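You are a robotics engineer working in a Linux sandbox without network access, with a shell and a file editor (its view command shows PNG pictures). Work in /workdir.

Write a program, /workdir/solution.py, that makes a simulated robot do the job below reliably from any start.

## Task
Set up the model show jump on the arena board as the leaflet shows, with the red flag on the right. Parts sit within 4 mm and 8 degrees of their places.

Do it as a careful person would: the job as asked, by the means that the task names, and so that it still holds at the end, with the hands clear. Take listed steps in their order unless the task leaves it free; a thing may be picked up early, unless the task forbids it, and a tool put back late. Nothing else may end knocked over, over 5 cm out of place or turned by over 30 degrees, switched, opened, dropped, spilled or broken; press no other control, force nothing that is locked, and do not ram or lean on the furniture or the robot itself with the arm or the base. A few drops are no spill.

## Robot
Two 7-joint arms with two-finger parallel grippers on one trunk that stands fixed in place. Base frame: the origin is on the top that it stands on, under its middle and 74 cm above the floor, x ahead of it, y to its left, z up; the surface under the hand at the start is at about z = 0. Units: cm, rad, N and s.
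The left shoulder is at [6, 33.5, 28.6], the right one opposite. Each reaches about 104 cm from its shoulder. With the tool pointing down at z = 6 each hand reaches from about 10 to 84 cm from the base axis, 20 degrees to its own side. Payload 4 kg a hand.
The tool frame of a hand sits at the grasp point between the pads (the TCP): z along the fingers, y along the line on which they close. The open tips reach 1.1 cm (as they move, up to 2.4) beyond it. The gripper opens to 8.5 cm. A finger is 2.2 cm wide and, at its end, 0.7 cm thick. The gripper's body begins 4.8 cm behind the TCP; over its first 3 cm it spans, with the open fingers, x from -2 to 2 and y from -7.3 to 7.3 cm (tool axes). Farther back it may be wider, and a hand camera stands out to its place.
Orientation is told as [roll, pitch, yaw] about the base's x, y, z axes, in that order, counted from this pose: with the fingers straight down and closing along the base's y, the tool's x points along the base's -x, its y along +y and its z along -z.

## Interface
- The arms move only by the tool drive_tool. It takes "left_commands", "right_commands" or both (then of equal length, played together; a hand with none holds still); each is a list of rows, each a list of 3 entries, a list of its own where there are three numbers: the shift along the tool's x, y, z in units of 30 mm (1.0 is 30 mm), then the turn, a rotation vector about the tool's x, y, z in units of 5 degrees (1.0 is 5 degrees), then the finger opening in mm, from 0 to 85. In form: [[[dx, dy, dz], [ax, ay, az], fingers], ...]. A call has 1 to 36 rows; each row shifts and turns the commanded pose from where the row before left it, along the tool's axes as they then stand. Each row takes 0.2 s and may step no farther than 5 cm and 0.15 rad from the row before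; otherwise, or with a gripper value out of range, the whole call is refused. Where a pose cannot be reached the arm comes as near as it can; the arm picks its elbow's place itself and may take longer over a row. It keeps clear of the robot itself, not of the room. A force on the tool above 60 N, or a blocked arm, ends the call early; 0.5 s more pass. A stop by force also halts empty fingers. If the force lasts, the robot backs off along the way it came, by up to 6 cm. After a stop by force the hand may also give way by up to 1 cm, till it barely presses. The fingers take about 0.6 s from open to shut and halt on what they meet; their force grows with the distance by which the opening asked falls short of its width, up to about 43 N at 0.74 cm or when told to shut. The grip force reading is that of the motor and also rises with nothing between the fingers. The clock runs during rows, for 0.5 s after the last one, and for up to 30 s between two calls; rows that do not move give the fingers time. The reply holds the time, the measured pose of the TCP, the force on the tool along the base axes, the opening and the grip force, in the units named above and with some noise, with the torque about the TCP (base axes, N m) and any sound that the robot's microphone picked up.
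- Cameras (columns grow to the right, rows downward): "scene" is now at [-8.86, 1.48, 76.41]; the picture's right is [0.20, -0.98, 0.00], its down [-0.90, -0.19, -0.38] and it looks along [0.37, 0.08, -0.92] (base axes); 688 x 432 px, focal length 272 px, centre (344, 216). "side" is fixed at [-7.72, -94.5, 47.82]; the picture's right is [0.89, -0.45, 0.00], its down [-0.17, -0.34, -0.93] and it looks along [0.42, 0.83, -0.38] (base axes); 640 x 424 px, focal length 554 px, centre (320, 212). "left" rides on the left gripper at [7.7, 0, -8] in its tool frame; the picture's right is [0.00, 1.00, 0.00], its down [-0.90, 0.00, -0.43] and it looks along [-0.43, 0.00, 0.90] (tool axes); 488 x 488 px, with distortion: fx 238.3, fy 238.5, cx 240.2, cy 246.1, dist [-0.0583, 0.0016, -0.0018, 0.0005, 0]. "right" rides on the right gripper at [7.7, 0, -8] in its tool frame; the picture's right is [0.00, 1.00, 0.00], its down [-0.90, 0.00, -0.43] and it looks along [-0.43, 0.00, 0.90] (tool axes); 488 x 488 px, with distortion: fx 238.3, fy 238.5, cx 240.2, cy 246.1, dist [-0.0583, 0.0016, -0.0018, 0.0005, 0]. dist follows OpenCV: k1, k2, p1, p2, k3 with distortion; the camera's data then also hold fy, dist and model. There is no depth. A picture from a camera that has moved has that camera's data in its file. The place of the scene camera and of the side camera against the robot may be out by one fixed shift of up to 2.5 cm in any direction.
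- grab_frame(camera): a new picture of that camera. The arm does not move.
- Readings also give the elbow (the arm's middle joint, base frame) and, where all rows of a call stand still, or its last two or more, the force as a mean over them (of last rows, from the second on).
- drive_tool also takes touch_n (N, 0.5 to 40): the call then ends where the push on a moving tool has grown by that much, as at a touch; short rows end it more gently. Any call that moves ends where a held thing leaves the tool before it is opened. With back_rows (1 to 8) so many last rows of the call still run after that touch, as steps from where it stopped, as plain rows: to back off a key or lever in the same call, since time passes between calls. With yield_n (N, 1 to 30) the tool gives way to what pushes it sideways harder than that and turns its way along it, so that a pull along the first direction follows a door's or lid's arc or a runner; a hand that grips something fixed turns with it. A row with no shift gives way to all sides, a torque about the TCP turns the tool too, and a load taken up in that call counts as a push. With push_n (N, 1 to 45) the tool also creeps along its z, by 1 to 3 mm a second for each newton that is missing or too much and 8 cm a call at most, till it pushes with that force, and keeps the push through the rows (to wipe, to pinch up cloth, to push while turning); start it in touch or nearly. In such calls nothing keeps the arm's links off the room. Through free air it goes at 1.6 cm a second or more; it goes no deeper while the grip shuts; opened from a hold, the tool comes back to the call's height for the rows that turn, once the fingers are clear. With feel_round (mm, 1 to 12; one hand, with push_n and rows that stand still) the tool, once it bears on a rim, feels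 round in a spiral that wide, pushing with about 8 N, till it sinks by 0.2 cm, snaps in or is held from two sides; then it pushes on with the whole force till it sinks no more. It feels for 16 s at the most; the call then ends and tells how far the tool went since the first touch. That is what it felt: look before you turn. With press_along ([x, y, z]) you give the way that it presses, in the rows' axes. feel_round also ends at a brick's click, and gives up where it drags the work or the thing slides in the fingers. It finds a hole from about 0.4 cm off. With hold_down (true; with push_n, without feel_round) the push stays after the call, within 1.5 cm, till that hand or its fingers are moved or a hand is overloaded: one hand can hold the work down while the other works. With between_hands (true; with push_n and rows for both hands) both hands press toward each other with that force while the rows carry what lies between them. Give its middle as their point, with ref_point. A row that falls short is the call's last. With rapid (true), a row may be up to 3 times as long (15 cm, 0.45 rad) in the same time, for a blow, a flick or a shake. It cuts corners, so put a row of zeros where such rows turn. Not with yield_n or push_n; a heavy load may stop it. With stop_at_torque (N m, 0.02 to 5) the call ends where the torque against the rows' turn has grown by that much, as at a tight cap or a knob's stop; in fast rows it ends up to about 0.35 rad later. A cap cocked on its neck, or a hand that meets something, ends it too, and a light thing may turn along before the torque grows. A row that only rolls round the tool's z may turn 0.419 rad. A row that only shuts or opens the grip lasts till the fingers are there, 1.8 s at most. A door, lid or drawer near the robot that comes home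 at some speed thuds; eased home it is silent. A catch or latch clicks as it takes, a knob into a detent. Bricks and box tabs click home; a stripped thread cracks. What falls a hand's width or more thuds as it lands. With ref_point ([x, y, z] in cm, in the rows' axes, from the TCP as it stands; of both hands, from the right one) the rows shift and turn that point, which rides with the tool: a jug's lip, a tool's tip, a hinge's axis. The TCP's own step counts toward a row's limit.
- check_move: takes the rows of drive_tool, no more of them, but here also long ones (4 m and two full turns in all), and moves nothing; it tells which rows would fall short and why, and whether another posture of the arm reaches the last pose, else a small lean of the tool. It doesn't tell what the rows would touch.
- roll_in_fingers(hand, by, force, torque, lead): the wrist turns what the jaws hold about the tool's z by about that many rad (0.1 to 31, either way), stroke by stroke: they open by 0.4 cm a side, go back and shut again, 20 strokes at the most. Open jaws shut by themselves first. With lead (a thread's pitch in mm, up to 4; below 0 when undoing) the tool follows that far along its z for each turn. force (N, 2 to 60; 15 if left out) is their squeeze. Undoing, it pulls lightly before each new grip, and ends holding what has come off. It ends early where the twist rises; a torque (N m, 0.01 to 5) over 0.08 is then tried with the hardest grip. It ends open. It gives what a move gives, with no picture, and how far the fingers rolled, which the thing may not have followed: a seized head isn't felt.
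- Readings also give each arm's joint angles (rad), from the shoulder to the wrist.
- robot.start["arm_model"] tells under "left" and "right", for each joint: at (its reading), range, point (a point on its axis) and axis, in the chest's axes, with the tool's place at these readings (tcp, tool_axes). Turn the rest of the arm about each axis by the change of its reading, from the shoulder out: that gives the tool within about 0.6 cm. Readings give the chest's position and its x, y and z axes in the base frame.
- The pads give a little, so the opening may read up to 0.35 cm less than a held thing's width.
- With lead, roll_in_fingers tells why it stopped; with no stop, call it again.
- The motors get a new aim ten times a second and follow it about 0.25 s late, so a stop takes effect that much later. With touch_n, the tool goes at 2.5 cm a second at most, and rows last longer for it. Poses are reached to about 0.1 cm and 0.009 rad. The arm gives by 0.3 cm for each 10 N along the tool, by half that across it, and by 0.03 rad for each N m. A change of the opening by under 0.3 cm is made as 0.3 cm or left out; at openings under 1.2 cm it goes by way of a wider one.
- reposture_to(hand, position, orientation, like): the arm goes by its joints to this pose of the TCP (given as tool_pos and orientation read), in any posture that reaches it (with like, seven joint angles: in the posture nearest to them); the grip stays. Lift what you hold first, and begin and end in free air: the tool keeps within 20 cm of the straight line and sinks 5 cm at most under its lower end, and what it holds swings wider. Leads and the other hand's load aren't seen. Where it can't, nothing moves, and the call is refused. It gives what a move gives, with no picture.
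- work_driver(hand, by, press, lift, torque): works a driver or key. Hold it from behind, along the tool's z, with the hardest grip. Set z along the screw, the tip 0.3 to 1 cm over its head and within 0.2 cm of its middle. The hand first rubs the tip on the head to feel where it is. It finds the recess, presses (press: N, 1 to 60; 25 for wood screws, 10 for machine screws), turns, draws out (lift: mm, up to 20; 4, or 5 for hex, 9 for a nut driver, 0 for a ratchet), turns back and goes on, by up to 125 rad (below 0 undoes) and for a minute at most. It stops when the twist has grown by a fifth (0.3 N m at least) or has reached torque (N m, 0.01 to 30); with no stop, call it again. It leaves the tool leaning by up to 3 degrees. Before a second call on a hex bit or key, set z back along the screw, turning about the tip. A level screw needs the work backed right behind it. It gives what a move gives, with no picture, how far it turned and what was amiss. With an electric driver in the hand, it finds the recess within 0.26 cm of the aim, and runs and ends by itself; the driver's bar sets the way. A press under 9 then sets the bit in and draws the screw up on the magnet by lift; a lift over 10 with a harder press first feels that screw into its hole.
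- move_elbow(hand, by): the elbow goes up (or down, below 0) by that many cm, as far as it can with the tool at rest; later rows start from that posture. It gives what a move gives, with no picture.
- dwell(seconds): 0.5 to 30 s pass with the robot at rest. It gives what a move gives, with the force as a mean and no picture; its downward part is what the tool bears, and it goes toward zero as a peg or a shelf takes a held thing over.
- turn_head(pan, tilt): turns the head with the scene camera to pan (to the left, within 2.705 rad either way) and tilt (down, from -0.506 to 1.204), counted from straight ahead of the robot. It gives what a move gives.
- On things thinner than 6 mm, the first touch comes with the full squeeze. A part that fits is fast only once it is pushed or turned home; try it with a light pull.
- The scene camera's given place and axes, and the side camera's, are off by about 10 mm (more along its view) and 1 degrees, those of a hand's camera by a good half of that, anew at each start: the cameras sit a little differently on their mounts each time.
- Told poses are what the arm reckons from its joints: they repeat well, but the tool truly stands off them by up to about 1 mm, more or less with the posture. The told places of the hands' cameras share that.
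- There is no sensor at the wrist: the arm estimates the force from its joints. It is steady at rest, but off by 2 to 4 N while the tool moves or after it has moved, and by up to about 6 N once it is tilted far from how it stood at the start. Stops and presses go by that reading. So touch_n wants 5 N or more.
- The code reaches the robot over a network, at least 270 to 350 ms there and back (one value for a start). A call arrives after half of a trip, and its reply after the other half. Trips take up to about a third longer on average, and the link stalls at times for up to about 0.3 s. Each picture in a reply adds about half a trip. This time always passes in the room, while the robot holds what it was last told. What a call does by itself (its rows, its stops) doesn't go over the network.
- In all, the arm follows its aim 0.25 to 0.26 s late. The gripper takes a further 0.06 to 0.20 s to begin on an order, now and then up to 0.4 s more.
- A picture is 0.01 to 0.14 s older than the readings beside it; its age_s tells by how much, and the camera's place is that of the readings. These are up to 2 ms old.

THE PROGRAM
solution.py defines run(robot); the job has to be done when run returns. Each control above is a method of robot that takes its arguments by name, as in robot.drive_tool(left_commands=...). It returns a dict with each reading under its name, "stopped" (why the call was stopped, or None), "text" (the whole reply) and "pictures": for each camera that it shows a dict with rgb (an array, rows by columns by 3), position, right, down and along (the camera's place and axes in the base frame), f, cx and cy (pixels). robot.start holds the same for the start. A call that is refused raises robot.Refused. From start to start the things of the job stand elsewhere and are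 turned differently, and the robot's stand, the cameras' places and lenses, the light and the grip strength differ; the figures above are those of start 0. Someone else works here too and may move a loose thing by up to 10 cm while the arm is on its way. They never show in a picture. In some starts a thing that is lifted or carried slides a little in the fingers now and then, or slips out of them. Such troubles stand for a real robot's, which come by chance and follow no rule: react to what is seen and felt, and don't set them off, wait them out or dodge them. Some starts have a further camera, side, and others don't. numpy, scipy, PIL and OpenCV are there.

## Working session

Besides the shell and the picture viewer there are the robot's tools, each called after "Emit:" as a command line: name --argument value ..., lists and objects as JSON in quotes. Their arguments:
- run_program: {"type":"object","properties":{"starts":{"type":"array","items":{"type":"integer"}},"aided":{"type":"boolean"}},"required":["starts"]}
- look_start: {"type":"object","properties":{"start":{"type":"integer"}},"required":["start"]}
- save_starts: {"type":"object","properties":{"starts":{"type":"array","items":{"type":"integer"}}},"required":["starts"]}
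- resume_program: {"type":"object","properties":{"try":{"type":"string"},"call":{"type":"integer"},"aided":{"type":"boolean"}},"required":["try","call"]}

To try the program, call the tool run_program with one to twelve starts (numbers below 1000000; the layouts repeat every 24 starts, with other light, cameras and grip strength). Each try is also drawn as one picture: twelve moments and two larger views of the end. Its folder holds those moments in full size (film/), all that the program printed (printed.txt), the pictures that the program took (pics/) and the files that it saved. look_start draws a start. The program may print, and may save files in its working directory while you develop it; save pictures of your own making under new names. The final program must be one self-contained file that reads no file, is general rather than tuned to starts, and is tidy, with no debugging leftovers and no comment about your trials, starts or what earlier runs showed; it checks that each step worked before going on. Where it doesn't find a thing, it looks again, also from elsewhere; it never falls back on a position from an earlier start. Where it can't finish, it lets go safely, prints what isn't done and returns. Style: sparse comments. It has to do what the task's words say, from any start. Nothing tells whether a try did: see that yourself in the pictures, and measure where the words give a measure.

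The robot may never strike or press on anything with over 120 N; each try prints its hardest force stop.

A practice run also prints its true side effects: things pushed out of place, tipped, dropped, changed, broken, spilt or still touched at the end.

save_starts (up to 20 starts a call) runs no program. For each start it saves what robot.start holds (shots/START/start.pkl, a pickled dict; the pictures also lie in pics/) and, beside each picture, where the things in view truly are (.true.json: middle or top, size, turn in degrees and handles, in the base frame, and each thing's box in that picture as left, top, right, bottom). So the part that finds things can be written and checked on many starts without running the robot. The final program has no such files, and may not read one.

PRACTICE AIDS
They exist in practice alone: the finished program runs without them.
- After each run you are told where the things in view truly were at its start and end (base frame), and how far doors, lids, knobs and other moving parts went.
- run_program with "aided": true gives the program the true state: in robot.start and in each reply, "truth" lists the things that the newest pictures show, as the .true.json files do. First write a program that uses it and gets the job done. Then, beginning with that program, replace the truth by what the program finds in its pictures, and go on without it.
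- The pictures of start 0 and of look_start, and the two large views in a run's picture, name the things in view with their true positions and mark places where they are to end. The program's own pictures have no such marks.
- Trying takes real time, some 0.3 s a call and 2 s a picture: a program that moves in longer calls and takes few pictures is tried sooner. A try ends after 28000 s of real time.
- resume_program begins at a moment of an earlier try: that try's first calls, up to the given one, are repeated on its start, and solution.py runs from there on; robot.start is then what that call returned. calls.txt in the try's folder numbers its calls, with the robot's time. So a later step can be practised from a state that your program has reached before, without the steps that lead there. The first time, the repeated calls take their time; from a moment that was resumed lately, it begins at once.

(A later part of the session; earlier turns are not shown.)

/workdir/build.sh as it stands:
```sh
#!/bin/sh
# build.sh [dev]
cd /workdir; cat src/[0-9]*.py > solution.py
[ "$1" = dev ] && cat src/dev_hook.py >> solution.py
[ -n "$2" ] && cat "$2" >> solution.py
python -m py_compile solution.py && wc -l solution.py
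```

```bash
cd /workdir && sed -n 330,487p src/90_job.py; sed -n 585,650p src/90_job.py
```

```text
    def choose(self, things, slots):
        """The next move toward filling a slot, or None. Parts that are in the way, or would be out of reach later, go first."""
        for s in slots:
            s.T = self.world.board @ s.at
        targets = join([t.solid for t in things] + [s.kind.solid.at(s.T) for s in slots])
        others = sorted((t for t in self.world.loose if t not in things and not t.doubt), key=lambda t: t.solid.gap(targets, 8))
        near = [t for t in others if t.solid.gap(targets, 8) < 8]
        best = first(self.moving_aside(t) or self.uncovering(t) for t in others if self.hemmed_in(t.kind, t.T))
        best = best or self.by_stages(things, slots)
        if not best and near and self.by_stages(things, slots, near):
            best = first(map(self.moving_aside, near))
        return best

    def drag_clear(self, thing):
        """Presses the shut tips on a part that can't be gripped where it lies and draws it away; tells whether it could."""
        spaces = [self.space(arm, [thing], parked=True) for arm in self.arms]
        for i, tool, shift in drags(spaces, thing.kind, thing.T, self.world.levels):
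            arm = self.arms[i]
            if self.reluctance(arm, tool):
                continue
            self.failed.append((arm, tool))
            self.use(arm)
            arm.opening = 0.0
            arm.travel(backed_off(tool), self.space(arm), [tool, shifted(tool, shift)])
            thing.rough, thing.view = True, None
            if not arm.move(backed_off(tool, 0.6), 0.5, touch_n=9) and arm.move(shifted(tool, -0.5 * Z), 0.12, touch_n=5):
                start = arm.tool
                arm.move(shifted(arm.aim, shift - 0.1 * Z), 0.4, touch_n=14)
                thing.T = shifted(thing.T, (arm.tool - start)[:3, 3] * [1, 1, 0])
            clear = shifted(arm.aim, 0.5 * Z)
            arm.drive([clear] + line(clear, backed_off(clear), 1.5))
            return True
        return False

    def approach(self, slots):
        """Brings a hand over a part and looks, till the plan rests on a close, fresh picture."""
        world, kind = self.world, slots[0].kind
        for _ in range(10):
            things = self.find(kind)
            plan = self.choose(things, slots)
            if plan is None and any(map(self.drag_clear, things)):
                continue
            plan = plan or first(map(self.uncovering, things))
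            if plan is None:
                for thing in things:
                    world.mistrust(thing)
                raise Trouble(f'no way to take the {kind.name}')
            arm, thing, tool = plan.arm, plan.thing, plan.grasp.tool
            if thing.rough:
                self.examine(thing)
                continue
            if (thing.view is self.view and self.view.tool is arm.tool and apart(arm.tool, backed_off(tool)) < 2.5
                    and angle(arm.tool, tool) < 0.2):
                if thing.lead > 0.2:
                    return plan
                world.observe(self.look_at(thing.middle, thing.middle[None]) or self.look(arm))
                continue
            self.use(arm)
            arm.opening = max(plan.opening, 5.0)
            try:
                arm.travel(backed_off(tool), self.space(arm), [tool] + lift_poses(tool))
            except Trouble:
                self.failed.append((arm, tool))
                continue
            if thing.slot:
                return plan
            thing.error = max(thing.error, 0.3)
            world.observe(self.look(arm))
            if thing.view is not self.view and thing in world.loose:
                self.failed.append((arm, tool))
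                world.mistrust(thing)
                self.find(thing.kind)
        raise Trouble(f"the {kind.name} wasn't seen well enough to take")

    def study(self, arm, thing, hold):
        """How a gripped part sits in the fingers, or None if it isn't there; notes its likeness unless it is hidden."""
        view, others = self.look(arm), self.world.things([thing])
        thing.likeness = thing.kind.shape
        if hidden(thing.kind, arm.tool, hold, others) > 0.45:
            return hold
        hold, fit = fit_hold(view, arm, hold, [thing.kind.shape], gripper(arm) + others)
        if fit > 0.35:
            thing.likeness = likeness(view, thing.kind, arm.tool @ hold, gripper(arm) + others)
            return hold

    def take(self, plan):
        arm, thing, grasp = plan.arm, plan.thing, plan.grasp
        arm.opening, hold = plan.opening, None
        arm.drive(line(arm.aim, backed_off(grasp.tool), 1) + [backed_off(grasp.tool)] * 2)
        if not arm.move(grasp.tool, 0.45, touch_n=9):
            arm.set_fingers(grasp.width - 0.8)
            off = inv(arm.tool) @ grasp.tool
            if abs(arm.width - grasp.width) < 0.25:
                hold = pose(off[:3, 3] * [1, 0, 1], spin(rotvec(off[:3, :3]) * Y)) @ grasp.hold
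                hold = hold if thing.slot else self.study(arm, thing, hold)
        if hold is None:
            arm.set_fingers(plan.opening)
            arm.move(backed_off(grasp.tool))
            self.failed.append((arm, grasp.tool))
            thing.view, thing.error = None, 1.0
            raise Trouble(f'the fingers missed the {thing.kind.name}')
        self.world.remove(thing)
        arm.load, arm.hold = thing, hold
        up, back = (T @ inv(grasp.tool) @ arm.aim for T in lift_poses(grasp.tool))
        arm.drive(line(arm.aim, up, 0.5) + [up] + line(up, back, 1.5))
        if thing.slot:
            self.study(arm, thing, hold)

    def let_go(self, arm):
        arm.move(shifted(arm.aim, 0.05 * Z))
        arm.load = None
        arm.set_fingers(arm.width + 0.8)
        clear = backed_off(arm.aim, 2)
        arm.drive(line(arm.aim, clear, 0.7) + line(clear, backed_off(arm.aim), 1.7))

    def lower(self, arm, tool, entry):
        """Lowers the load toward a tool pose, slowly where it enters and lands; tells whether it touched."""
        foot = place(arm.hold, arm.load.kind.foot)
        if angle(arm.tool, tool) < min(rad(0.8), 0.04 / np.linalg.norm(foot - foot.mean(0), axis=1).max()):
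            tool = shifted(arm.tool, place(tool, foot.mean(0)) - place(arm.tool, foot.mean(0)))
        aim = tool @ inv(arm.tool) @ arm.aim
        heights = [(arm.aim - aim)[2, 3]]
        while heights[-1] > -0.6:
            heights.append(heights[-1] - (0.12 if heights[-1] < 0.5 or abs(heights[-1] - entry) < 0.6 else 0.35))
        poses = [shifted(aim, height * Z) for height in heights]
        return arm.drive(line(arm.aim, poses[0], 0.5) + poses, touch_n=6)

    def bring(self, arm, tool, hover):
        try:
            arm.travel(shifted(tool, hover * Z), self.space(arm), [tool])
        except Blocked:
            self.failed.append((arm, tool))
            raise

    def put_down(self, arm, T):
        for _ in range(2):
            tool = T @ inv(arm.hold)
            self.bring(arm, tool, 4.0)
            with suppress(Trouble):
                self.check_hold(arm, self.look(arm))
            if angle(tool, T @ inv(arm.hold)) < rad(3):
                break
        self.lower(arm, T @ inv(arm.hold), 0.0)
        kind = arm.load.kind
        self.world.loose.append(Thing(kind, shifted(T, -lowest(kind.solid.at(T)) * Z), 0.5, rough=T[2, 2] < 0.9))
        self.let_go(arm)
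        self.world.observe(self.look(arm))

    def check_hold(self, arm, view):
        things = self.world.things()
        hold, fit = see_load(view, arm, things)
        covered = hidden(arm.load.kind, arm.tool, arm.hold, things)
        if fit > 0.42 and covered < 0.7:
            arm.hold = hold
        elif fit < 0.38 and covered < 0.25:
            raise Trouble(f"the {arm.load.kind.name} wasn't made out in the fingers")

    def sight_slot(self, plan):
    def recover(self):
        """Empties the hands after a trouble, and checks what may have changed on the board."""
        for arm in self.arms:
            if arm.load and arm.width < arm.opening + 0.25:
                self.world.fallen.add(arm.load.kind)
                self.world.lose(arm.load.kind, arm.tool[:3, 3])
                if np.linalg.norm((arm.tool - self.world.board)[:2, 3]) < 25 + arm.load.kind.radius:
                    self.unsure = self.unsure or [s for s in self.world.slots if s.filled]
                arm.load = None
            elif arm.load:
                self.set_aside(arm)
        self.inspect(self.unsure)
        self.unsure = []

    def build(self):
        world, troubles = self.world, 0
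        for _ in range(80):
            try:
                self.recover()
                slots = first([s for s in step if not s.filled] for step in world.steps)
                if slots is None:
                    if self.inspect(world.slots):
                        return
                    continue
                plan = self.approach(slots)
                self.take(plan)
                if plan.goal.kind:
                    self.fit_in(plan)
                    troubles = 0
                else:
                    self.put_down(plan.arm, plan.goal.T @ plan.turn)
            except Unfound:
                if self.inspect(slots):
                    raise
            except Trouble as trouble:
                troubles += 1
                if troubles > 8:
                    raise
                print(f'Trying again: {trouble}.')

    def withdraw(self, arm):
        """Sets down whatever the hand still holds, and clears the bench."""
        try:
            if arm.load:
                arm.move(shifted(arm.aim, -lowest(arm.carried().at(arm.tool)) * Z), 0.3, touch_n=6)
                self.let_go(arm)
            if arm.rest:
                self.park(arm)
        except (Trouble, Halt) as trouble:
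            print(f'While withdrawing: {trouble}.')


def run(robot):
    job = Job(robot)
    try:
        job.survey()
        job.build()
    except (Trouble, Halt) as trouble:
        print(f'Stopping: {trouble}.')
    for arm in job.arms:
        job.withdraw(arm)
    undone = [s.name for s in job.world.slots if not s.filled]
    print('Not done: ' + ', '.join(undone) + '.' if undone else 'The jump is set up.')
```

```bash
cd /workdir && ./build.sh && tail -20 solution.py && grep -n -i "truth\|open(\|pickle\|start [0-9]\|debug\|TODO" solution.py; head -30 solution.py; diff -r src src_018 && echo same
```

```text
2392 solution.py
            if arm.load:
                arm.move(shifted(arm.aim, -lowest(arm.carried().at(arm.tool)) * Z), 0.3, touch_n=6)
                self.let_go(arm)
            if arm.rest:
                self.park(arm)
        except (Trouble, Halt) as trouble:
            print(f'While withdrawing: {trouble}.')


def run(robot):
    job = Job(robot)
    try:
        job.survey()
        job.build()
    except (Trouble, Halt) as trouble:
        print(f'Stopping: {trouble}.')
    for arm in job.arms:
        job.withdraw(arm)
    undone = [s.name for s in job.world.slots if not s.filled]
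    print('Not done: ' + ', '.join(undone) + '.' if undone else 'The jump is set up.')
"""Builds the model show jump on the arena board, in the leaflet's order. Units: cm, rad, N."""
import itertools
from contextlib import suppress
from functools import cache, partial
from types import SimpleNamespace

import cv2
import numpy as np
from scipy.optimize import least_squares
from scipy.spatial.transform import Rotation

X, Y, Z = np.eye(3)
DOWN = np.diag([-1.0, 1.0, -1.0])
HANDS = ('left', 'right')
rad = np.radians


class Trouble(Exception):
    """A step didn't work; the caller may look again and retry."""


class Blocked(Trouble):
    """An arm has no clear way to a pose."""


class Halt(Exception):
    """Going on would do no good."""


class Unfound(Halt):
diff -r src/dev_hook.py src_018/dev_hook.py
8c8
< MAX_CLOCK = 2600
---
> MAX_CLOCK = 1700
```

Emit:
run_program --starts '[1009,1011,1013,1014,1017,1021,1022,1023,1024,1026,1027,1031]' --aided false

```text
start 1009: the program ran to its end; ended at 773 s after 307 calls; force stops 0; side effects: none; picture: runs/029_start1009/film.png
truly, at the start (base frame, cm): arena board middle [30.4, 22.2, 0.9], turned -87.0 degrees; short standard middle [38.8, 56.9, 6.6], turned -83.0 degrees; jump cup middle [56.7, -3.9, 0.8], turned 115.0 degrees; short standard middle [40.1, 45.8, 6.6], turned -83.0 degrees; jump cup middle [30.4, -1.2, 0.8], turned 109.0 degrees; red striped pole middle [24.0, 58.2, 1.8], turned -86.0 degrees; tall standard middle [38.1, 62.5, 8.6], turned -83.0 degrees; jump cup middle [48.4, 4.5, 0.8], turned -67.0 degrees; tall standard middle [39.5, 51.3, 8.6], turned -83.0 degrees; jump cup middle [34.8, -27.5, 0.8], turned -36.0 degrees; blue striped pole middle [29.0, 58.5,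 1.8], turned -86.0 degrees; brick wall middle [5.8, 14.6, 2.5], turned -88.0 degrees; flower planter middle [51.6, -17.8, 1.6], turned 49.0 degrees; white flag middle [44.4, -6.3, 3.0], turned 48.0 degrees; flower planter middle [36.7, -8.2, 1.6], turned -33.0 degrees; red flag middle [40.7, -17.6, 3.0], turned -104.0 degrees
truly, at the end (base frame, cm): arena board middle [30.3, 22.2, 0.9], turned -87.0 degrees; short standard middle [29.6, 35.7, 6.7], turned 93.0 degrees; jump cup middle [35.9, 35.0, 11.9], turned -87.0 degrees; short standard middle [31.0, 8.7, 6.7], turned -87.0 degrees; jump cup middle [31.0, 9.8, 8.9], turned 93.0 degrees; red striped pole middle [30.4, 22.2, 9.1], turned -87.0 degrees; tall standard middle [37.2, 9.1, 8.7], turned -87.0 degrees; jump cup middle [37.2, 10.1, 11.9], turned 93.0 degrees; tall standard middle [35.8, 36.0, 8.7], turned -87.0 degrees; jump cup middle [29.7, 34.7, 8.9], turned -87.0 degrees; blue striped pole middle [36.5, 22.7, 12.1], turned -87.0 degrees; brick wall middle [30.3, 22.3, 3.8], turned -87.0 degrees; flower planter middle [24.6, 26.9, 2.9], turned -87.0 degrees; white flag middle [35.8, 37.0, 18.4], turned 93.0 degrees; flower planter middle [25.1, 17.0, 2.9], turned -87.0 degrees; red flag middle [37.3, 8.1, 18.4], turned -87.0 degrees
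The jump is set up.

start 1011: the program ran to its end; ended at 134 s after 41 calls; force stops 0; side effects: none; picture: runs/029_start1011/film.png
truly, at the start (base frame, cm): arena board middle [26.4, 14.3, 0.9], turned -13.0 degrees; short standard middle [37.0, 46.0, 6.6], turned -92.0 degrees; jump cup middle [26.9, -5.0, 0.8], turned 139.0 degrees; short standard middle [36.5, 34.8, 6.6], turned -92.0 degrees; jump cup middle [56.1, -17.0, 0.8], turned -92.0 degrees; red striped pole middle [24.1, 48.2, 1.8], turned -81.0 degrees; tall standard middle [37.2, 51.6, 8.6], turned -92.0 degrees; jump cup middle [17.9, -5.9, 0.8], turned 121.0 degrees; tall standard middle [36.8, 40.4, 8.6], turned -92.0 degrees; jump cup middle [12.7, -25.5, 0.8], turned 118.0 degrees; blue striped pole middle [29.1, 49.1, 1.8], turned -81.0 degrees; brick wall middle [26.6, -18.6, 2.5], turned 110.0 degrees; flower planter middle [38.8, -34.6, 1.6], turned 159.0 degrees; white flag middle [55.5, -7.5, 3.0], turned -74.0 degrees; flower planter middle [39.4, -5.5, 1.6], turned -5.0 degrees; red flag middle [48.5, -11.1, 3.0], turned -55.0 degrees
truly, at the end (base frame, cm): arena board middle [26.4, 14.3, 0.9], turned -13.0 degrees; short standard middle [37.0, 46.0, 6.6], turned -92.0 degrees; jump cup middle [26.9, -5.0, 0.8], turned 139.0 degrees; short standard middle [36.5, 34.8, 6.6], turned -92.0 degrees; jump cup middle [56.1, -17.0, 0.8], turned -92.0 degrees; red striped pole middle [24.1, 48.2, 1.8], turned -81.0 degrees; tall standard middle [37.2, 51.6, 8.6], turned -92.0 degrees; jump cup middle [17.9, -5.9, 0.8], turned 121.0 degrees; tall standard middle [36.8, 40.4, 8.6], turned -92.0 degrees; jump cup middle [12.7, -25.5, 0.8], turned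 118.0 degrees; blue striped pole middle [29.1, 49.1, 1.8], turned -81.0 degrees; brick wall middle [26.6, -18.6, 2.5], turned 110.0 degrees; flower planter middle [38.8, -34.6, 1.6], turned 159.0 degrees; white flag middle [55.5, -7.5, 3.0], turned -74.0 degrees; flower planter middle [39.4, -5.5, 1.6], turned -5.0 degrees; red flag middle [48.5, -11.1, 3.0], turned -55.0 degrees
Trying again: no clear way for the right arm.
Trying again: no clear way for the right arm.
Trying again: no clear way for the right arm.
Trying again: no clear way for the right arm.
Trying again: no clear way for the right arm.
Trying again: no clear way for the right arm.
Trying again: no clear way for the right arm.
Trying again: no clear way for the right arm.
Stopping: no clear way for the right arm.
While withdrawing: no clear way for the right arm.
Not done: the wall, the right planter, the left planter, the right short standard, the left short standard, the right tall standard, the left tall standard, the cup on the right short standard, the cup on the left short standard, the cup on the right tall standard, the cup on the left tall standard, the red pole, the blue pole, the red flag, the white flag.

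start 1013: the program ran to its end; ended at 1144 s after 417 calls; force stops 0; side effects: none; picture: runs/029_start1013/film.png
truly, at the start (base frame, cm): arena board middle [32.7, 17.8, 0.9], turned -99.0 degrees; short standard middle [39.1, 55.0, 6.6], turned -65.0 degrees; jump cup middle [49.3, 0.4, 0.8], turned -105.0 degrees; short standard middle [43.9, 44.9, 6.6], turned -65.0 degrees; jump cup middle [47.9, 7.4, 0.8], turned -94.0 degrees; red striped pole middle [15.7, 49.3, 1.8], turned -71.0 degrees; tall standard middle [36.7, 60.1, 8.6], turned -65.0 degrees; jump cup middle [5.5, -8.8, 0.8], turned -126.0 degrees; tall standard middle [41.5, 49.9, 8.6], turned -65.0 degrees; jump cup middle [38.0, -25.9, 0.8], turned -113.0 degrees; blue striped pole middle [20.4, 51.0, 1.8], turned -71.0 degrees; brick wall middle [18.6, -8.0, 2.5], turned 147.0 degrees; flower planter middle [22.2, -26.6, 1.6], turned 158.0 degrees; white flag middle [61.7, -2.9, 3.0], turned -14.0 degrees; flower planter middle [30.8, -12.2, 1.6], turned -68.0 degrees; red flag middle [47.1, -16.8, 3.0], turned 93.0 degrees
truly, at the end (base frame, cm): arena board middle [32.7, 17.8, 0.9], turned -99.0 degrees; short standard middle [30.5, 4.4, 6.7], turned -99.0 degrees; jump cup middle [36.7, 4.5, 11.9], turned 81.0 degrees; short standard middle [34.9, 31.1, 6.7], turned -99.0 degrees; jump cup middle [30.7, 5.5, 8.9], turned 81.0 degrees; red striped pole middle [32.7, 17.8, 9.1], turned -100.0 degrees; tall standard middle [36.6, 3.5, 8.7], turned -99.0 degrees; jump cup middle [40.9, 29.0, 11.9], turned -99.0 degrees; tall standard middle [41.0, 30.1, 8.7], turned -99.0 degrees; jump cup middle [34.7, 30.0, 8.9], turned -99.0 degrees; blue striped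 pole middle [38.8, 16.8, 12.1], turned -100.0 degrees; brick wall middle [32.7, 17.7, 3.8], turned -99.0 degrees; flower planter middle [28.1, 23.6, 2.9], turned 81.0 degrees; white flag middle [41.1, 31.1, 18.4], turned 81.0 degrees; flower planter middle [26.5, 13.8, 2.9], turned -100.0 degrees; red flag middle [36.4, 2.5, 18.4], turned -99.0 degrees
Trying again: the tall standard slipped out of the fingers.
Trying again: the tall standard slipped out of the fingers.
The jump is set up.

start 1014: the program ran to its end; ended at 1271 s after 458 calls; force stops 0; side effects: none; picture: runs/029_start1014/film.png
truly, at the start (base frame, cm): arena board middle [30.2, 12.9, 0.9], turned -82.0 degrees; short standard middle [36.6, 50.0, 6.6], turned -95.0 degrees; jump cup middle [38.1, -18.9, 0.8], turned -140.0 degrees; short standard middle [35.6, 38.8, 6.6], turned -95.0 degrees; jump cup middle [35.0, -30.4, 0.8], turned 146.0 degrees; red striped pole middle [20.4, 48.8, 1.8], turned -98.0 degrees; tall standard middle [37.1, 55.5, 8.6], turned -95.0 degrees; jump cup middle [32.1, -39.8, 0.8], turned 18.0 degrees; tall standard middle [36.1, 44.4, 8.6], turned -95.0 degrees; jump cup middle [29.1, -12.9, 0.8], turned 158.0 degrees; blue striped pole middle [25.4, 48.1, 1.8], turned -98.0 degrees; brick wall middle [24.2, -30.4, 2.5], turned -94.0 degrees; flower planter middle [10.7, 2.9, 1.6], turned -95.0 degrees; white flag middle [44.9, -23.6, 3.0], turned -165.0 degrees; flower planter middle [13.2, -11.9, 1.6], turned 79.0 degrees; red flag middle [47.2, -32.2, 3.0], turned -164.0 degrees
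truly, at the end (base frame, cm): arena board middle [30.2, 12.9, 0.9], turned -82.0 degrees; short standard middle [28.4, 26.3, 6.7], turned -172.0 degrees; jump cup middle [37.9, 1.4, 11.9], turned 98.0 degrees; short standard middle [32.0, -0.5, 6.7], turned -82.0 degrees; jump cup middle [28.6, 25.2, 8.9], turned -82.0 degrees; red striped pole middle [20.4, 48.8, 1.8], turned -98.0 degrees; tall standard middle [38.1, 0.4, 8.7], turned -82.0 degrees; jump cup middle [31.5, 25.5, 2.6], turned -61.0 degrees; tall standard middle [40.8, 27.8, 5.3], turned 8.0 degrees; jump cup middle [31.8, 0.6, 8.9], turned 98.0 degrees; blue striped pole middle [25.4, 48.1, 1.8], turned -98.0 degrees; brick wall middle [30.2, 12.9, 3.8], turned -82.0 degrees; flower planter middle [24.1, 17.1, 2.9], turned -82.0 degrees; white flag middle [44.9, -23.6, 3.0], turned -165.0 degrees; flower planter middle [25.4, 7.2, 2.9], turned 98.0 degrees; red flag middle [47.2, -32.2, 3.0], turned -164.0 degrees
Trying again: the cup on the left tall standard didn't go home.
Trying again: the cup on the left tall standard didn't go home.
Trying again: the cup on the left tall standard didn't go home.
Trying again: the cup on the left tall standard didn't go home.
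Trying again: the cup on the left tall standard didn't go home.
Trying again: the cup on the left tall standard didn't go home.
Trying again: the cup on the left tall standard didn't go home.
Trying again: the cup on the left tall standard didn't go home.
Stopping: the cup on the left tall standard didn't go home.
Not done: the cup on the left tall standard, the red pole, the blue pole, the red flag, the white flag.

start 1017: the program ran to its end; ended at 932 s after 366 calls; force stops 0; side effects: none; picture: runs/029_start1017/film.png
truly, at the start (base frame, cm): arena board middle [25.0, -7.4, 0.9], turned -166.0 degrees; short standard middle [41.0, 28.1, 6.6], turned -97.0 degrees; jump cup middle [47.9, -23.2, 0.8], turned 147.0 degrees; short standard middle [39.7, 17.0, 6.6], turned -97.0 degrees; jump cup middle [26.3, -35.3, 0.8], turned 143.0 degrees; red striped pole middle [26.0, 27.6, 1.8], turned -108.0 degrees; tall standard middle [41.6, 33.7, 8.6], turned -97.0 degrees; jump cup middle [54.0, -48.5, 0.8], turned -47.0 degrees; tall standard middle [40.4, 22.6, 8.6], turned -97.0 degrees; jump cup middle [21.4, -43.0, 0.8], turned 32.0 degrees; blue striped pole middle [30.8, 26.0, 1.8], turned -108.0 degrees; brick wall middle [24.9, -52.9, 2.5], turned 8.0 degrees; flower planter middle [30.4, -25.5, 1.6], turned -129.0 degrees; white flag middle [44.6, -30.0, 3.0], turned 16.0 degrees; flower planter middle [34.3, -38.9, 1.6], turned -2.0 degrees; red flag middle [43.7, -44.2, 3.0], turned 121.0 degrees
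truly, at the end (base frame, cm): arena board middle [25.0, -7.4, 0.9], turned -166.0 degrees; short standard middle [38.1, -4.0, 6.7], turned -76.0 degrees; jump cup middle [38.6, -10.3, 11.9], turned -166.0 degrees; short standard middle [12.0, -10.7, 6.7], turned -76.0 degrees; jump cup middle [13.0, -10.4, 8.9], turned 14.0 degrees; red striped pole middle [25.1, -7.3, 9.1], turned -165.0 degrees; tall standard middle [39.6, -10.0, 8.7], turned -166.0 degrees; jump cup middle [37.1, -4.3, 8.9], turned -166.0 degrees; tall standard middle [13.5, -16.7, 8.7], turned -166.0 degrees; jump cup middle [14.5, -16.4, 11.9], turned 14.0 degrees; blue striped pole middle [26.6, -13.3, 12.1], turned -166.0 degrees; brick wall middle [25.0, -7.3, 3.8], turned 14.0 degrees; flower planter middle [18.8, -3.3, 2.9], turned 14.0 degrees; white flag middle [40.6, -9.8, 18.4], turned 14.0 degrees; flower planter middle [28.5, -0.8, 2.9], turned -166.0 degrees; red flag middle [12.5, -16.9, 18.4], turned -166.0 degrees
Trying again: the wall wasn't made out in the fingers.
Trying again: the short standard slipped out of the fingers.
The jump is set up.

start 1021: the program ran to its end; ended at 1077 s after 457 calls; force stops 0; side effects: none; picture: runs/029_start1021/film.png
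truly, at the start (base frame, cm): arena board middle [31.1, -22.4, 0.9], turned -80.0 degrees; short standard middle [36.4, 12.2, 6.6], turned -72.0 degrees; jump cup middle [12.8, -22.2, 0.8], turned 44.0 degrees; short standard middle [39.9, 1.6, 6.6], turned -72.0 degrees; jump cup middle [18.4, -67.7, 0.8], turned -125.0 degrees; red striped pole middle [13.4, 7.5, 1.8], turned -72.0 degrees; tall standard middle [34.6, 17.5, 8.6], turned -72.0 degrees; jump cup middle [6.0, -48.3, 0.8], turned -93.0 degrees; tall standard middle [38.1, 6.9, 8.6], turned -72.0 degrees; jump cup middle [29.3, -56.1, 0.8], turned -135.0 degrees; blue striped pole middle [18.2, 9.0, 1.8], turned -72.0 degrees; brick wall middle [17.5, -42.6, 2.5], turned 180.0 degrees; flower planter middle [6.2, -63.0, 1.6], turned 144.0 degrees; white flag middle [38.0, -45.4, 3.0], turned -64.0 degrees; flower planter middle [40.8, -63.4, 1.6], turned 74.0 degrees; red flag middle [32.3, -43.9, 3.0], turned 145.0 degrees
truly, at the end (base frame, cm): arena board middle [31.2, -22.4, 0.9], turned -79.0 degrees; short standard middle [33.7, -35.7, 6.7], turned 101.0 degrees; jump cup middle [12.8, -22.2, 0.8], turned 44.0 degrees; short standard middle [28.7, -9.1, 6.7], turned -169.0 degrees; jump cup middle [33.5, -34.6, 8.9], turned 101.0 degrees; red striped pole middle [13.4, 7.5, 1.8], turned -72.0 degrees; tall standard middle [39.7, -34.5, 8.7], turned -80.0 degrees; jump cup middle [6.0, -48.3, 0.8], turned -93.0 degrees; tall standard middle [34.8, -8.0, 8.7], turned -80.0 degrees; jump cup middle [35.0, -9.0, 11.9], turned -80.0 degrees; blue striped pole middle [18.2, 9.0, 1.8], turned -72.0 degrees; brick wall middle [31.2, -22.3, 3.8], turned -80.0 degrees; flower planter middle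 [26.7, -28.3, 2.9], turned -79.0 degrees; white flag middle [38.0, -45.4, 3.0], turned -64.0 degrees; flower planter middle [24.9, -18.4, 2.9], turned -79.0 degrees; red flag middle [32.3, -43.9, 3.0], turned 145.0 degrees
Trying again: the board wasn't where it had been.
Trying again: the board wasn't where it had been.
Trying again: the cup on the left short standard didn't go home.
Trying again: the cup on the right tall standard didn't go home.
Trying again: the board wasn't where it had been.
Trying again: the board wasn't where it had been.
Trying again: the board wasn't where it had been.
Trying again: the board wasn't where it had been.
Trying again: the board wasn't where it had been.
Stopping: the board wasn't where it had been.
Not done: the cup on the right short standard, the cup on the left short standard, the cup on the right tall standard, the red pole, the blue pole, the red flag, the white flag.

start 1022: the program ran to its end; ended at 952 s after 362 calls; force stops 0; side effects: none; picture: runs/029_start1022/film.png
truly, at the start (base frame, cm): arena board middle [28.9, 23.4, 0.9], turned 87.0 degrees; short standard middle [38.7, 59.7, 6.6], turned -89.0 degrees; jump cup middle [39.7, -6.8, 0.8], turned -91.0 degrees; short standard middle [39.0, 48.5, 6.6], turned -89.0 degrees; jump cup middle [40.2, -24.8, 0.8], turned -149.0 degrees; red striped pole middle [19.2, 55.0, 1.8], turned -86.0 degrees; tall standard middle [38.6, 65.3, 8.6], turned -89.0 degrees; jump cup middle [43.2, 11.4, 0.8], turned -161.0 degrees; tall standard middle [38.8, 54.1, 8.6], turned -89.0 degrees; jump cup middle [27.6, 0.2, 0.8], turned -116.0 degrees; blue striped pole middle [24.2, 55.3, 1.8], turned -86.0 degrees; brick wall middle [17.8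, -8.4, 2.5], turned 18.0 degrees; flower planter middle [35.7, -0.2, 1.6], turned -172.0 degrees; white flag middle [43.9, -2.8, 3.0], turned -94.0 degrees; flower planter middle [7.0, 7.1, 1.6], turned 61.0 degrees; red flag middle [54.4, -2.9, 3.0], turned 118.0 degrees
truly, at the end (base frame, cm): arena board middle [29.1, 23.5, 0.9], turned 86.0 degrees; short standard middle [30.1, 36.9, 6.7], turned -94.0 degrees; jump cup middle [28.1, 11.0, 8.9], turned 85.0 degrees; short standard middle [28.0, 10.0, 6.7], turned -95.0 degrees; jump cup middle [23.8, 36.4, 11.9], turned -94.0 degrees; red striped pole middle [29.0, 23.4, 9.1], turned 86.0 degrees; tall standard middle [23.9, 37.4, 8.7], turned -4.0 degrees; jump cup middle [30.1, 35.9, 8.9], turned -94.0 degrees; tall standard middle [21.8, 10.5, 8.7], turned -94.0 degrees; jump cup middle [21.9, 11.5, 11.9], turned 86.0 degrees; blue striped pole middle [22.9, 24.0, 12.1], turned 86.0 degrees; brick wall middle [29.1, 23.5, 3.8], turned -94.0 degrees; flower planter middle [34.2, 18.1, 2.9], turned -94.0 degrees; white flag middle [21.7, 9.5, 18.4], turned -94.0 degrees; flower planter middle [35.0, 28.0, 2.9], turned -94.0 degrees; red flag middle [24.0, 38.3, 18.4], turned 86.0 degrees
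The jump is set up.

start 1023: the program ran to its end; ended at 2160 s after 623 calls; force stops 0; side effects: none; picture: runs/029_start1023/film.png
truly, at the start (base frame, cm): arena board middle [27.6, 15.3, 0.9], turned -138.0 degrees; short standard middle [57.4, 35.6, 6.6], turned -134.0 degrees; jump cup middle [38.3, 4.1, 0.8], turned 141.0 degrees; short standard middle [49.5, 27.6, 6.6], turned -134.0 degrees; jump cup middle [19.1, 27.0, 0.8], turned -136.0 degrees; red striped pole middle [43.8, 44.8, 1.8], turned -134.0 degrees; tall standard middle [61.3, 39.6, 8.6], turned -134.0 degrees; jump cup middle [-5.9, 19.9, 0.8], turned 71.0 degrees; tall standard middle [53.4, 31.6, 8.6], turned -134.0 degrees; jump cup middle [15.8, -23.2, 0.8], turned 20.0 degrees; blue striped pole middle [47.4, 41.3, 1.8], turned -134.0 degrees; brick wall middle [-3.0, -15.3, 2.5], turned -69.0 degrees; flower planter middle [35.0, -1.0, 1.6], turned -110.0 degrees; white flag middle [19.1, -5.3, 3.0], turned -36.0 degrees; flower planter middle [18.6, -16.9, 1.6], turned -77.0 degrees; red flag middle [7.7, 3.3, 3.0], turned 146.0 degrees
truly, at the end (base frame, cm): arena board middle [27.6, 15.3, 0.9], turned -138.0 degrees; short standard middle [17.6, 6.3, 6.7], turned -138.0 degrees; jump cup middle [41.1, 18.9, 11.9], turned -138.0 degrees; short standard middle [37.7, 24.3, 6.7], turned -138.0 degrees; jump cup middle [22.4, 2.4, 11.9], turned 42.0 degrees; red striped pole middle [43.8, 44.8, 1.8], turned -134.0 degrees; tall standard middle [21.7, 1.7, 8.7], turned -138.0 degrees; jump cup middle [18.4, 7.0, 8.9], turned 42.0 degrees; tall standard middle [41.8, 19.7, 8.7], turned -138.0 degrees; jump cup middle [-18.0, -30.0, 0.8],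 turned 90.0 degrees; blue striped pole middle [47.4, 41.3, 1.8], turned -134.0 degrees; brick wall middle [27.6, 15.3, 3.8], turned 42.0 degrees; flower planter middle [20.2, 16.0, 2.9], turned -138.0 degrees; white flag middle [17.6, -4.6, 3.0], turned -74.0 degrees; flower planter middle [27.7, 22.7, 2.9], turned -138.0 degrees; red flag middle [9.9, -10.0, 3.0], turned -180.0 degrees
Trying again: the cup slipped out of the fingers.
Trying again: the cup slipped out of the fingers.
Trying again: no clear way for the right arm.
Trying again: no clear way for the right arm.
Trying again: no clear way for the right arm.
Trying again: no clear way for the right arm.
Trying again: no clear way for the right arm.
Trying again: no clear way for the right arm.
Trying again: no clear way for the right arm.
Stopping: no clear way for the right arm.
While withdrawing: no clear way for the right arm.
Not done: the cup on the left short standard, the red pole, the blue pole, the red flag, the white flag.

start 1024: the program ran to its end; ended at 957 s after 347 calls; force stops 0; side effects: none; picture: runs/029_start1024/film.png
truly, at the start (base frame, cm): arena board middle [31.0, 2.0, 0.9], turned -90.0 degrees; short standard middle [46.5, 35.2, 6.6], turned -88.0 degrees; jump cup middle [20.1, -19.8, 0.8], turned -61.0 degrees; short standard middle [46.9, 24.0, 6.6], turned -88.0 degrees; jump cup middle [44.6, -5.8, 0.8], turned -56.0 degrees; red striped pole middle [24.7, 39.0, 1.8], turned -91.0 degrees; tall standard middle [46.2, 40.8, 8.6], turned -88.0 degrees; jump cup middle [41.3, -37.2, 0.8], turned 103.0 degrees; tall standard middle [46.7, 29.6, 8.6], turned -88.0 degrees; jump cup middle [31.5, -33.7, 0.8], turned -86.0 degrees; blue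 striped pole middle [29.7, 39.0, 1.8], turned -91.0 degrees; brick wall middle [24.5, -47.5, 2.5], turned 117.0 degrees; flower planter middle [16.9, -13.0, 1.6], turned -160.0 degrees; white flag middle [43.2, -12.1, 3.0], turned -80.0 degrees; flower planter middle [48.4, -18.9, 1.6], turned -99.0 degrees; red flag middle [58.2, -29.7, 3.0], turned 46.0 degrees
truly, at the end (base frame, cm): arena board middle [31.0, 1.9, 0.9], turned -90.0 degrees; short standard middle [30.9, -11.6, 6.7], turned 90.0 degrees; jump cup middle [30.9, -10.5, 8.9], turned 90.0 degrees; short standard middle [31.1, 15.5, 6.7], turned 180.0 degrees; jump cup middle [37.1, -10.6, 11.9], turned 90.0 degrees; red striped pole middle [31.0, 1.9, 9.1], turned -91.0 degrees; tall standard middle [37.1, -11.6, 8.7], turned -90.0 degrees; jump cup middle [31.1, 14.4, 8.9], turned -90.0 degrees; tall standard middle [37.3, 15.4, 8.7], turned -91.0 degrees; jump cup middle [37.3, 14.3, 11.9], turned -90.0 degrees; blue striped pole middle [37.3, 1.8, 12.1], turned -91.0 degrees; brick wall middle [31.0, 2.0, 3.8], turned 90.0 degrees; flower planter middle [25.6, 7.0, 2.9], turned -90.0 degrees; white flag middle [37.3, 16.3, 18.4], turned 89.0 degrees; flower planter middle [25.5, -3.0, 2.9], turned -90.0 degrees; red flag middle [37.1, -12.6, 18.4], turned -91.0 degrees
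The jump is set up.

start 1026: the program ran to its end; ended at 613 s after 221 calls; force stops 0; side effects: none; picture: runs/029_start1026/film.png
truly, at the start (base frame, cm): arena board middle [28.9, 22.2, 0.9], turned -1.0 degrees; short standard middle [37.5, 49.9, 6.6], turned -91.0 degrees; jump cup middle [41.8, -28.0, 0.8], turned -115.0 degrees; short standard middle [37.3, 38.7, 6.6], turned -91.0 degrees; jump cup middle [20.4, -17.6, 0.8], turned -35.0 degrees; red striped pole middle [21.7, 50.7, 1.8], turned -99.0 degrees; tall standard middle [37.6, 55.5, 8.6], turned -91.0 degrees; jump cup middle [15.1, -3.5, 0.8], turned -102.0 degrees; tall standard middle [37.4, 44.3, 8.6], turned -91.0 degrees; jump cup middle [30.5, -27.0, 0.8], turned -45.0 degrees; blue striped pole middle [26.6, 49.9, 1.8], turned -99.0 degrees; brick wall middle [30.5, -2.9, 2.5], turned -119.0 degrees; flower planter middle [50.7, -19.8, 1.6], turned -88.0 degrees; white flag middle [44.9, -1.5, 3.0], turned -37.0 degrees; flower planter middle [45.7, 8.0, 1.6], turned 95.0 degrees; red flag middle [52.1, -11.3, 3.0], turned -60.0 degrees
truly, at the end (base frame, cm): arena board middle [28.9, 22.2, 0.9], turned -1.0 degrees; short standard middle [37.5, 49.9, 6.6], turned -91.0 degrees; jump cup middle [41.8, -28.0, 0.8], turned -115.0 degrees; short standard middle [37.3, 38.7, 6.6], turned -91.0 degrees; jump cup middle [20.4, -17.6, 0.8], turned -35.0 degrees; red striped pole middle [21.7, 50.7, 1.8], turned -99.0 degrees; tall standard middle [37.6, 55.5, 8.6], turned -91.0 degrees; jump cup middle [15.1, -3.5, 0.8], turned -102.0 degrees; tall standard middle [37.4, 44.3, 8.6], turned -91.0 degrees; jump cup middle [30.5, -27.0, 0.8], turned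 -45.0 degrees; blue striped pole middle [26.6, 49.9, 1.8], turned -99.0 degrees; brick wall middle [29.0, 22.2, 3.8], turned 179.0 degrees; flower planter middle [23.8, 16.8, 2.9], turned 179.0 degrees; white flag middle [44.9, -1.5, 3.0], turned -37.0 degrees; flower planter middle [45.7, 8.0, 1.6], turned 95.0 degrees; red flag middle [52.1, -11.3, 3.0], turned -60.0 degrees
Trying again: the fingers missed the planter.
Trying again: the fingers missed the planter.
Trying again: the board wasn't where it had been.
Trying again: the board wasn't where it had been.
Trying again: the board wasn't where it had been.
Trying again: the board wasn't where it had been.
Trying again: the board wasn't where it had been.
Trying again: the board wasn't where it had been.
Stopping: the board wasn't where it had been.
Not done: the right planter, the left planter, the right short standard, the left short standard, the right tall standard, the left tall standard, the cup on the right short standard, the cup on the left short standard, the cup on the right tall standard, the cup on the left tall standard, the red pole, the blue pole, the red flag, the white flag.

start 1027: the program ran to its end; ended at 802 s after 314 calls; force stops 0; side effects: none; picture: runs/029_start1027/film.png
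truly, at the start (base frame, cm): arena board middle [25.2, 15.6, 0.9], turned 94.0 degrees; short standard middle [34.9, 49.9, 6.6], turned -75.0 degrees; jump cup middle [9.4, -13.3, 0.8], turned 130.0 degrees; short standard middle [37.8, 39.1, 6.6], turned -75.0 degrees; jump cup middle [42.9, 20.6, 0.8], turned 98.0 degrees; red striped pole middle [21.5, 53.6, 1.8], turned -88.0 degrees; tall standard middle [33.4, 55.3, 8.6], turned -75.0 degrees; jump cup middle [23.4, -29.8, 0.8], turned 142.0 degrees; tall standard middle [36.3, 44.5, 8.6], turned -75.0 degrees; jump cup middle [24.0, -7.4, 0.8], turned -158.0 degrees; blue striped pole middle [26.5, 53.8, 1.8], turned -88.0 degrees; brick wall middle [35.4, -17.7, 2.5], turned 36.0 degrees; flower planter middle [43.0, 4.3, 1.6], turned 78.0 degrees; white flag middle [35.4, -4.5, 3.0], turned -5.0 degrees; flower planter middle [3.2, 10.4, 1.6], turned 111.0 degrees; red flag middle [41.6, -4.4, 3.0], turned 124.0 degrees
truly, at the end (base frame, cm): arena board middle [25.1, 15.7, 0.9], turned 93.0 degrees; short standard middle [24.3, 29.2, 6.7], turned -176.0 degrees; jump cup middle [25.8, 3.2, 8.9], turned 93.0 degrees; short standard middle [25.9, 2.2, 6.7], turned -87.0 degrees; jump cup middle [24.4, 28.1, 8.9], turned -86.0 degrees; red striped pole middle [25.1, 15.7, 9.1], turned 94.0 degrees; tall standard middle [18.1, 28.8, 8.7], turned 3.0 degrees; jump cup middle [18.2, 27.7, 11.9], turned -86.0 degrees; tall standard middle [19.7, 1.8, 8.7], turned -177.0 degrees; jump cup middle [19.6, 2.9, 11.9], turned 93.0 degrees; blue striped pole middle [18.9, 15.3, 12.1], turned 93.0 degrees; brick wall middle [25.1, 15.7, 3.8], turned 93.0 degrees; flower planter middle [30.9, 11.0, 2.9],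 turned 94.0 degrees; white flag middle [19.8, 0.9, 18.4], turned -87.0 degrees; flower planter middle [30.3, 20.9, 2.9], turned -87.0 degrees; red flag middle [18.1, 29.8, 18.4], turned 93.0 degrees
The jump is set up.

start 1031: the program ran to its end; ended at 952 s after 359 calls; force stops 0; side effects: none; picture: runs/029_start1031/film.png
truly, at the start (base frame, cm): arena board middle [33.2, 14.1, 0.9], turned -141.0 degrees; short standard middle [65.7, 31.3, 6.6], turned -152.0 degrees; jump cup middle [11.6, -11.2, 0.8], turned -109.0 degrees; short standard middle [55.8, 26.0, 6.6], turned -152.0 degrees; jump cup middle [35.2, -5.4, 0.8], turned 173.0 degrees; red striped pole middle [48.2, 46.7, 1.8], turned -145.0 degrees; tall standard middle [70.6, 33.9, 8.6], turned -152.0 degrees; jump cup middle [8.8, 20.6, 0.8], turned 84.0 degrees; tall standard middle [60.7, 28.7, 8.6], turned -152.0 degrees; jump cup middle [19.3, -3.7, 0.8], turned -82.0 degrees; blue striped pole middle [51.0, 42.6, 1.8], turned -145.0 degrees; brick wall middle [-6.6, -16.0, 2.5], turned -102.0 degrees; flower planter middle [21.0, -12.3, 1.6], turned 174.0 degrees; white flag middle [31.4, -18.2, 3.0], turned 179.0 degrees; flower planter middle [10.2, -3.2, 1.6], turned 62.0 degrees; red flag middle [23.9, -28.4, 3.0], turned 42.0 degrees
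truly, at the end (base frame, cm): arena board middle [33.2, 14.2, 0.9], turned -141.0 degrees; short standard middle [22.8, 5.6, 6.7], turned -141.0 degrees; jump cup middle [46.8, 17.2, 11.9], turned -141.0 degrees; short standard middle [43.7, 22.7, 6.7], turned -141.0 degrees; jump cup middle [27.4, 1.5, 11.9], turned 39.0 degrees; red striped pole middle [33.2, 14.2, 9.1], turned -141.0 degrees; tall standard middle [26.7, 0.8, 8.7], turned 39.0 degrees; jump cup middle [42.9, 22.0, 8.9], turned -141.0 degrees; tall standard middle [47.6, 17.9, 8.7], turned -141.0 degrees; jump cup middle [23.6, 6.3, 8.9], turned 39.0 degrees; blue striped pole middle [37.1, 9.3, 12.1], turned -141.0 degrees; brick wall middle [33.3, 14.2, 3.8], turned 39.0 degrees; flower planter middle [33.6, 21.6, 2.9], turned 39.0 degrees; white flag middle [48.4, 18.4, 18.4], turned 39.0 degrees; flower planter middle [25.9, 15.3, 2.9], turned 39.0 degrees; red flag middle [25.9, 0.2, 18.4], turned -141.0 degrees
Trying again: no clear way for the left arm.
Trying again: the white flag wasn't made out in the fingers.
The jump is set up.
```

```bash
cd /workdir
ls runs/029_start1011 runs/029_start1011/pics; cat runs/029_start1011/calls.txt | cut -c1-220
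```

```text
runs/029_start1011:
calls.txt
film
film.png
pics
printed.txt
solution.py

runs/029_start1011/pics:
000_left.json
000_left.png
000_right.json
000_right.png
000_scene.json
000_scene.png
000_side.json
000_side.png
001_scene.json
001_scene.png
009_left.json
009_left.png
014_left.json
014_left.png
017_left.json
017_left.png
019_left.json
019_left.png
029_right.json
029_right.png
032_right.json
032_right.png
034_right.json
034_right.png
037_right.json
037_right.png
041_scene.json
041_scene.png
055_right.json
055_right.png
1 0.2 s grab_frame
2 10.7 s drive_tool
3 12.5 s drive_tool
4 15.7 s reposture_to
5 18.8 s reposture_to
6 20.6 s reposture_to
7 21.0 s grab_frame
8 30.1 s drive_tool
9 32.0 s drive_tool
10 32.4 s grab_frame
11 39.7 s drive_tool
12 40.0 s grab_frame
13 44.3 s drive_tool
14 44.6 s grab_frame
15 51.5 s drive_tool
16 54.2 s reposture_to
17 57.1 s reposture_to
18 59.7 s reposture_to
19 62.3 s reposture_to
20 64.4 s reposture_to
21 64.8 s grab_frame
22 69.3 s drive_tool
23 69.7 s grab_frame
24 73.3 s drive_tool
25 73.7 s grab_frame
26 77.4 s drive_tool
27 77.8 s grab_frame
28 87.1 s drive_tool
29 88.4 s drive_tool
30 88.7 s grab_frame
31 114.8 s reposture_to
32 116.9 s reposture_to
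33 119.1 s reposture_to
34 121.2 s reposture_to
35 123.4 s reposture_to
36 126.0 s reposture_to
37 129.1 s reposture_to
38 130.8 s reposture_to
39 132.4 s reposture_to
40 133.5 s drive_tool
41 133.8 s grab_frame
```

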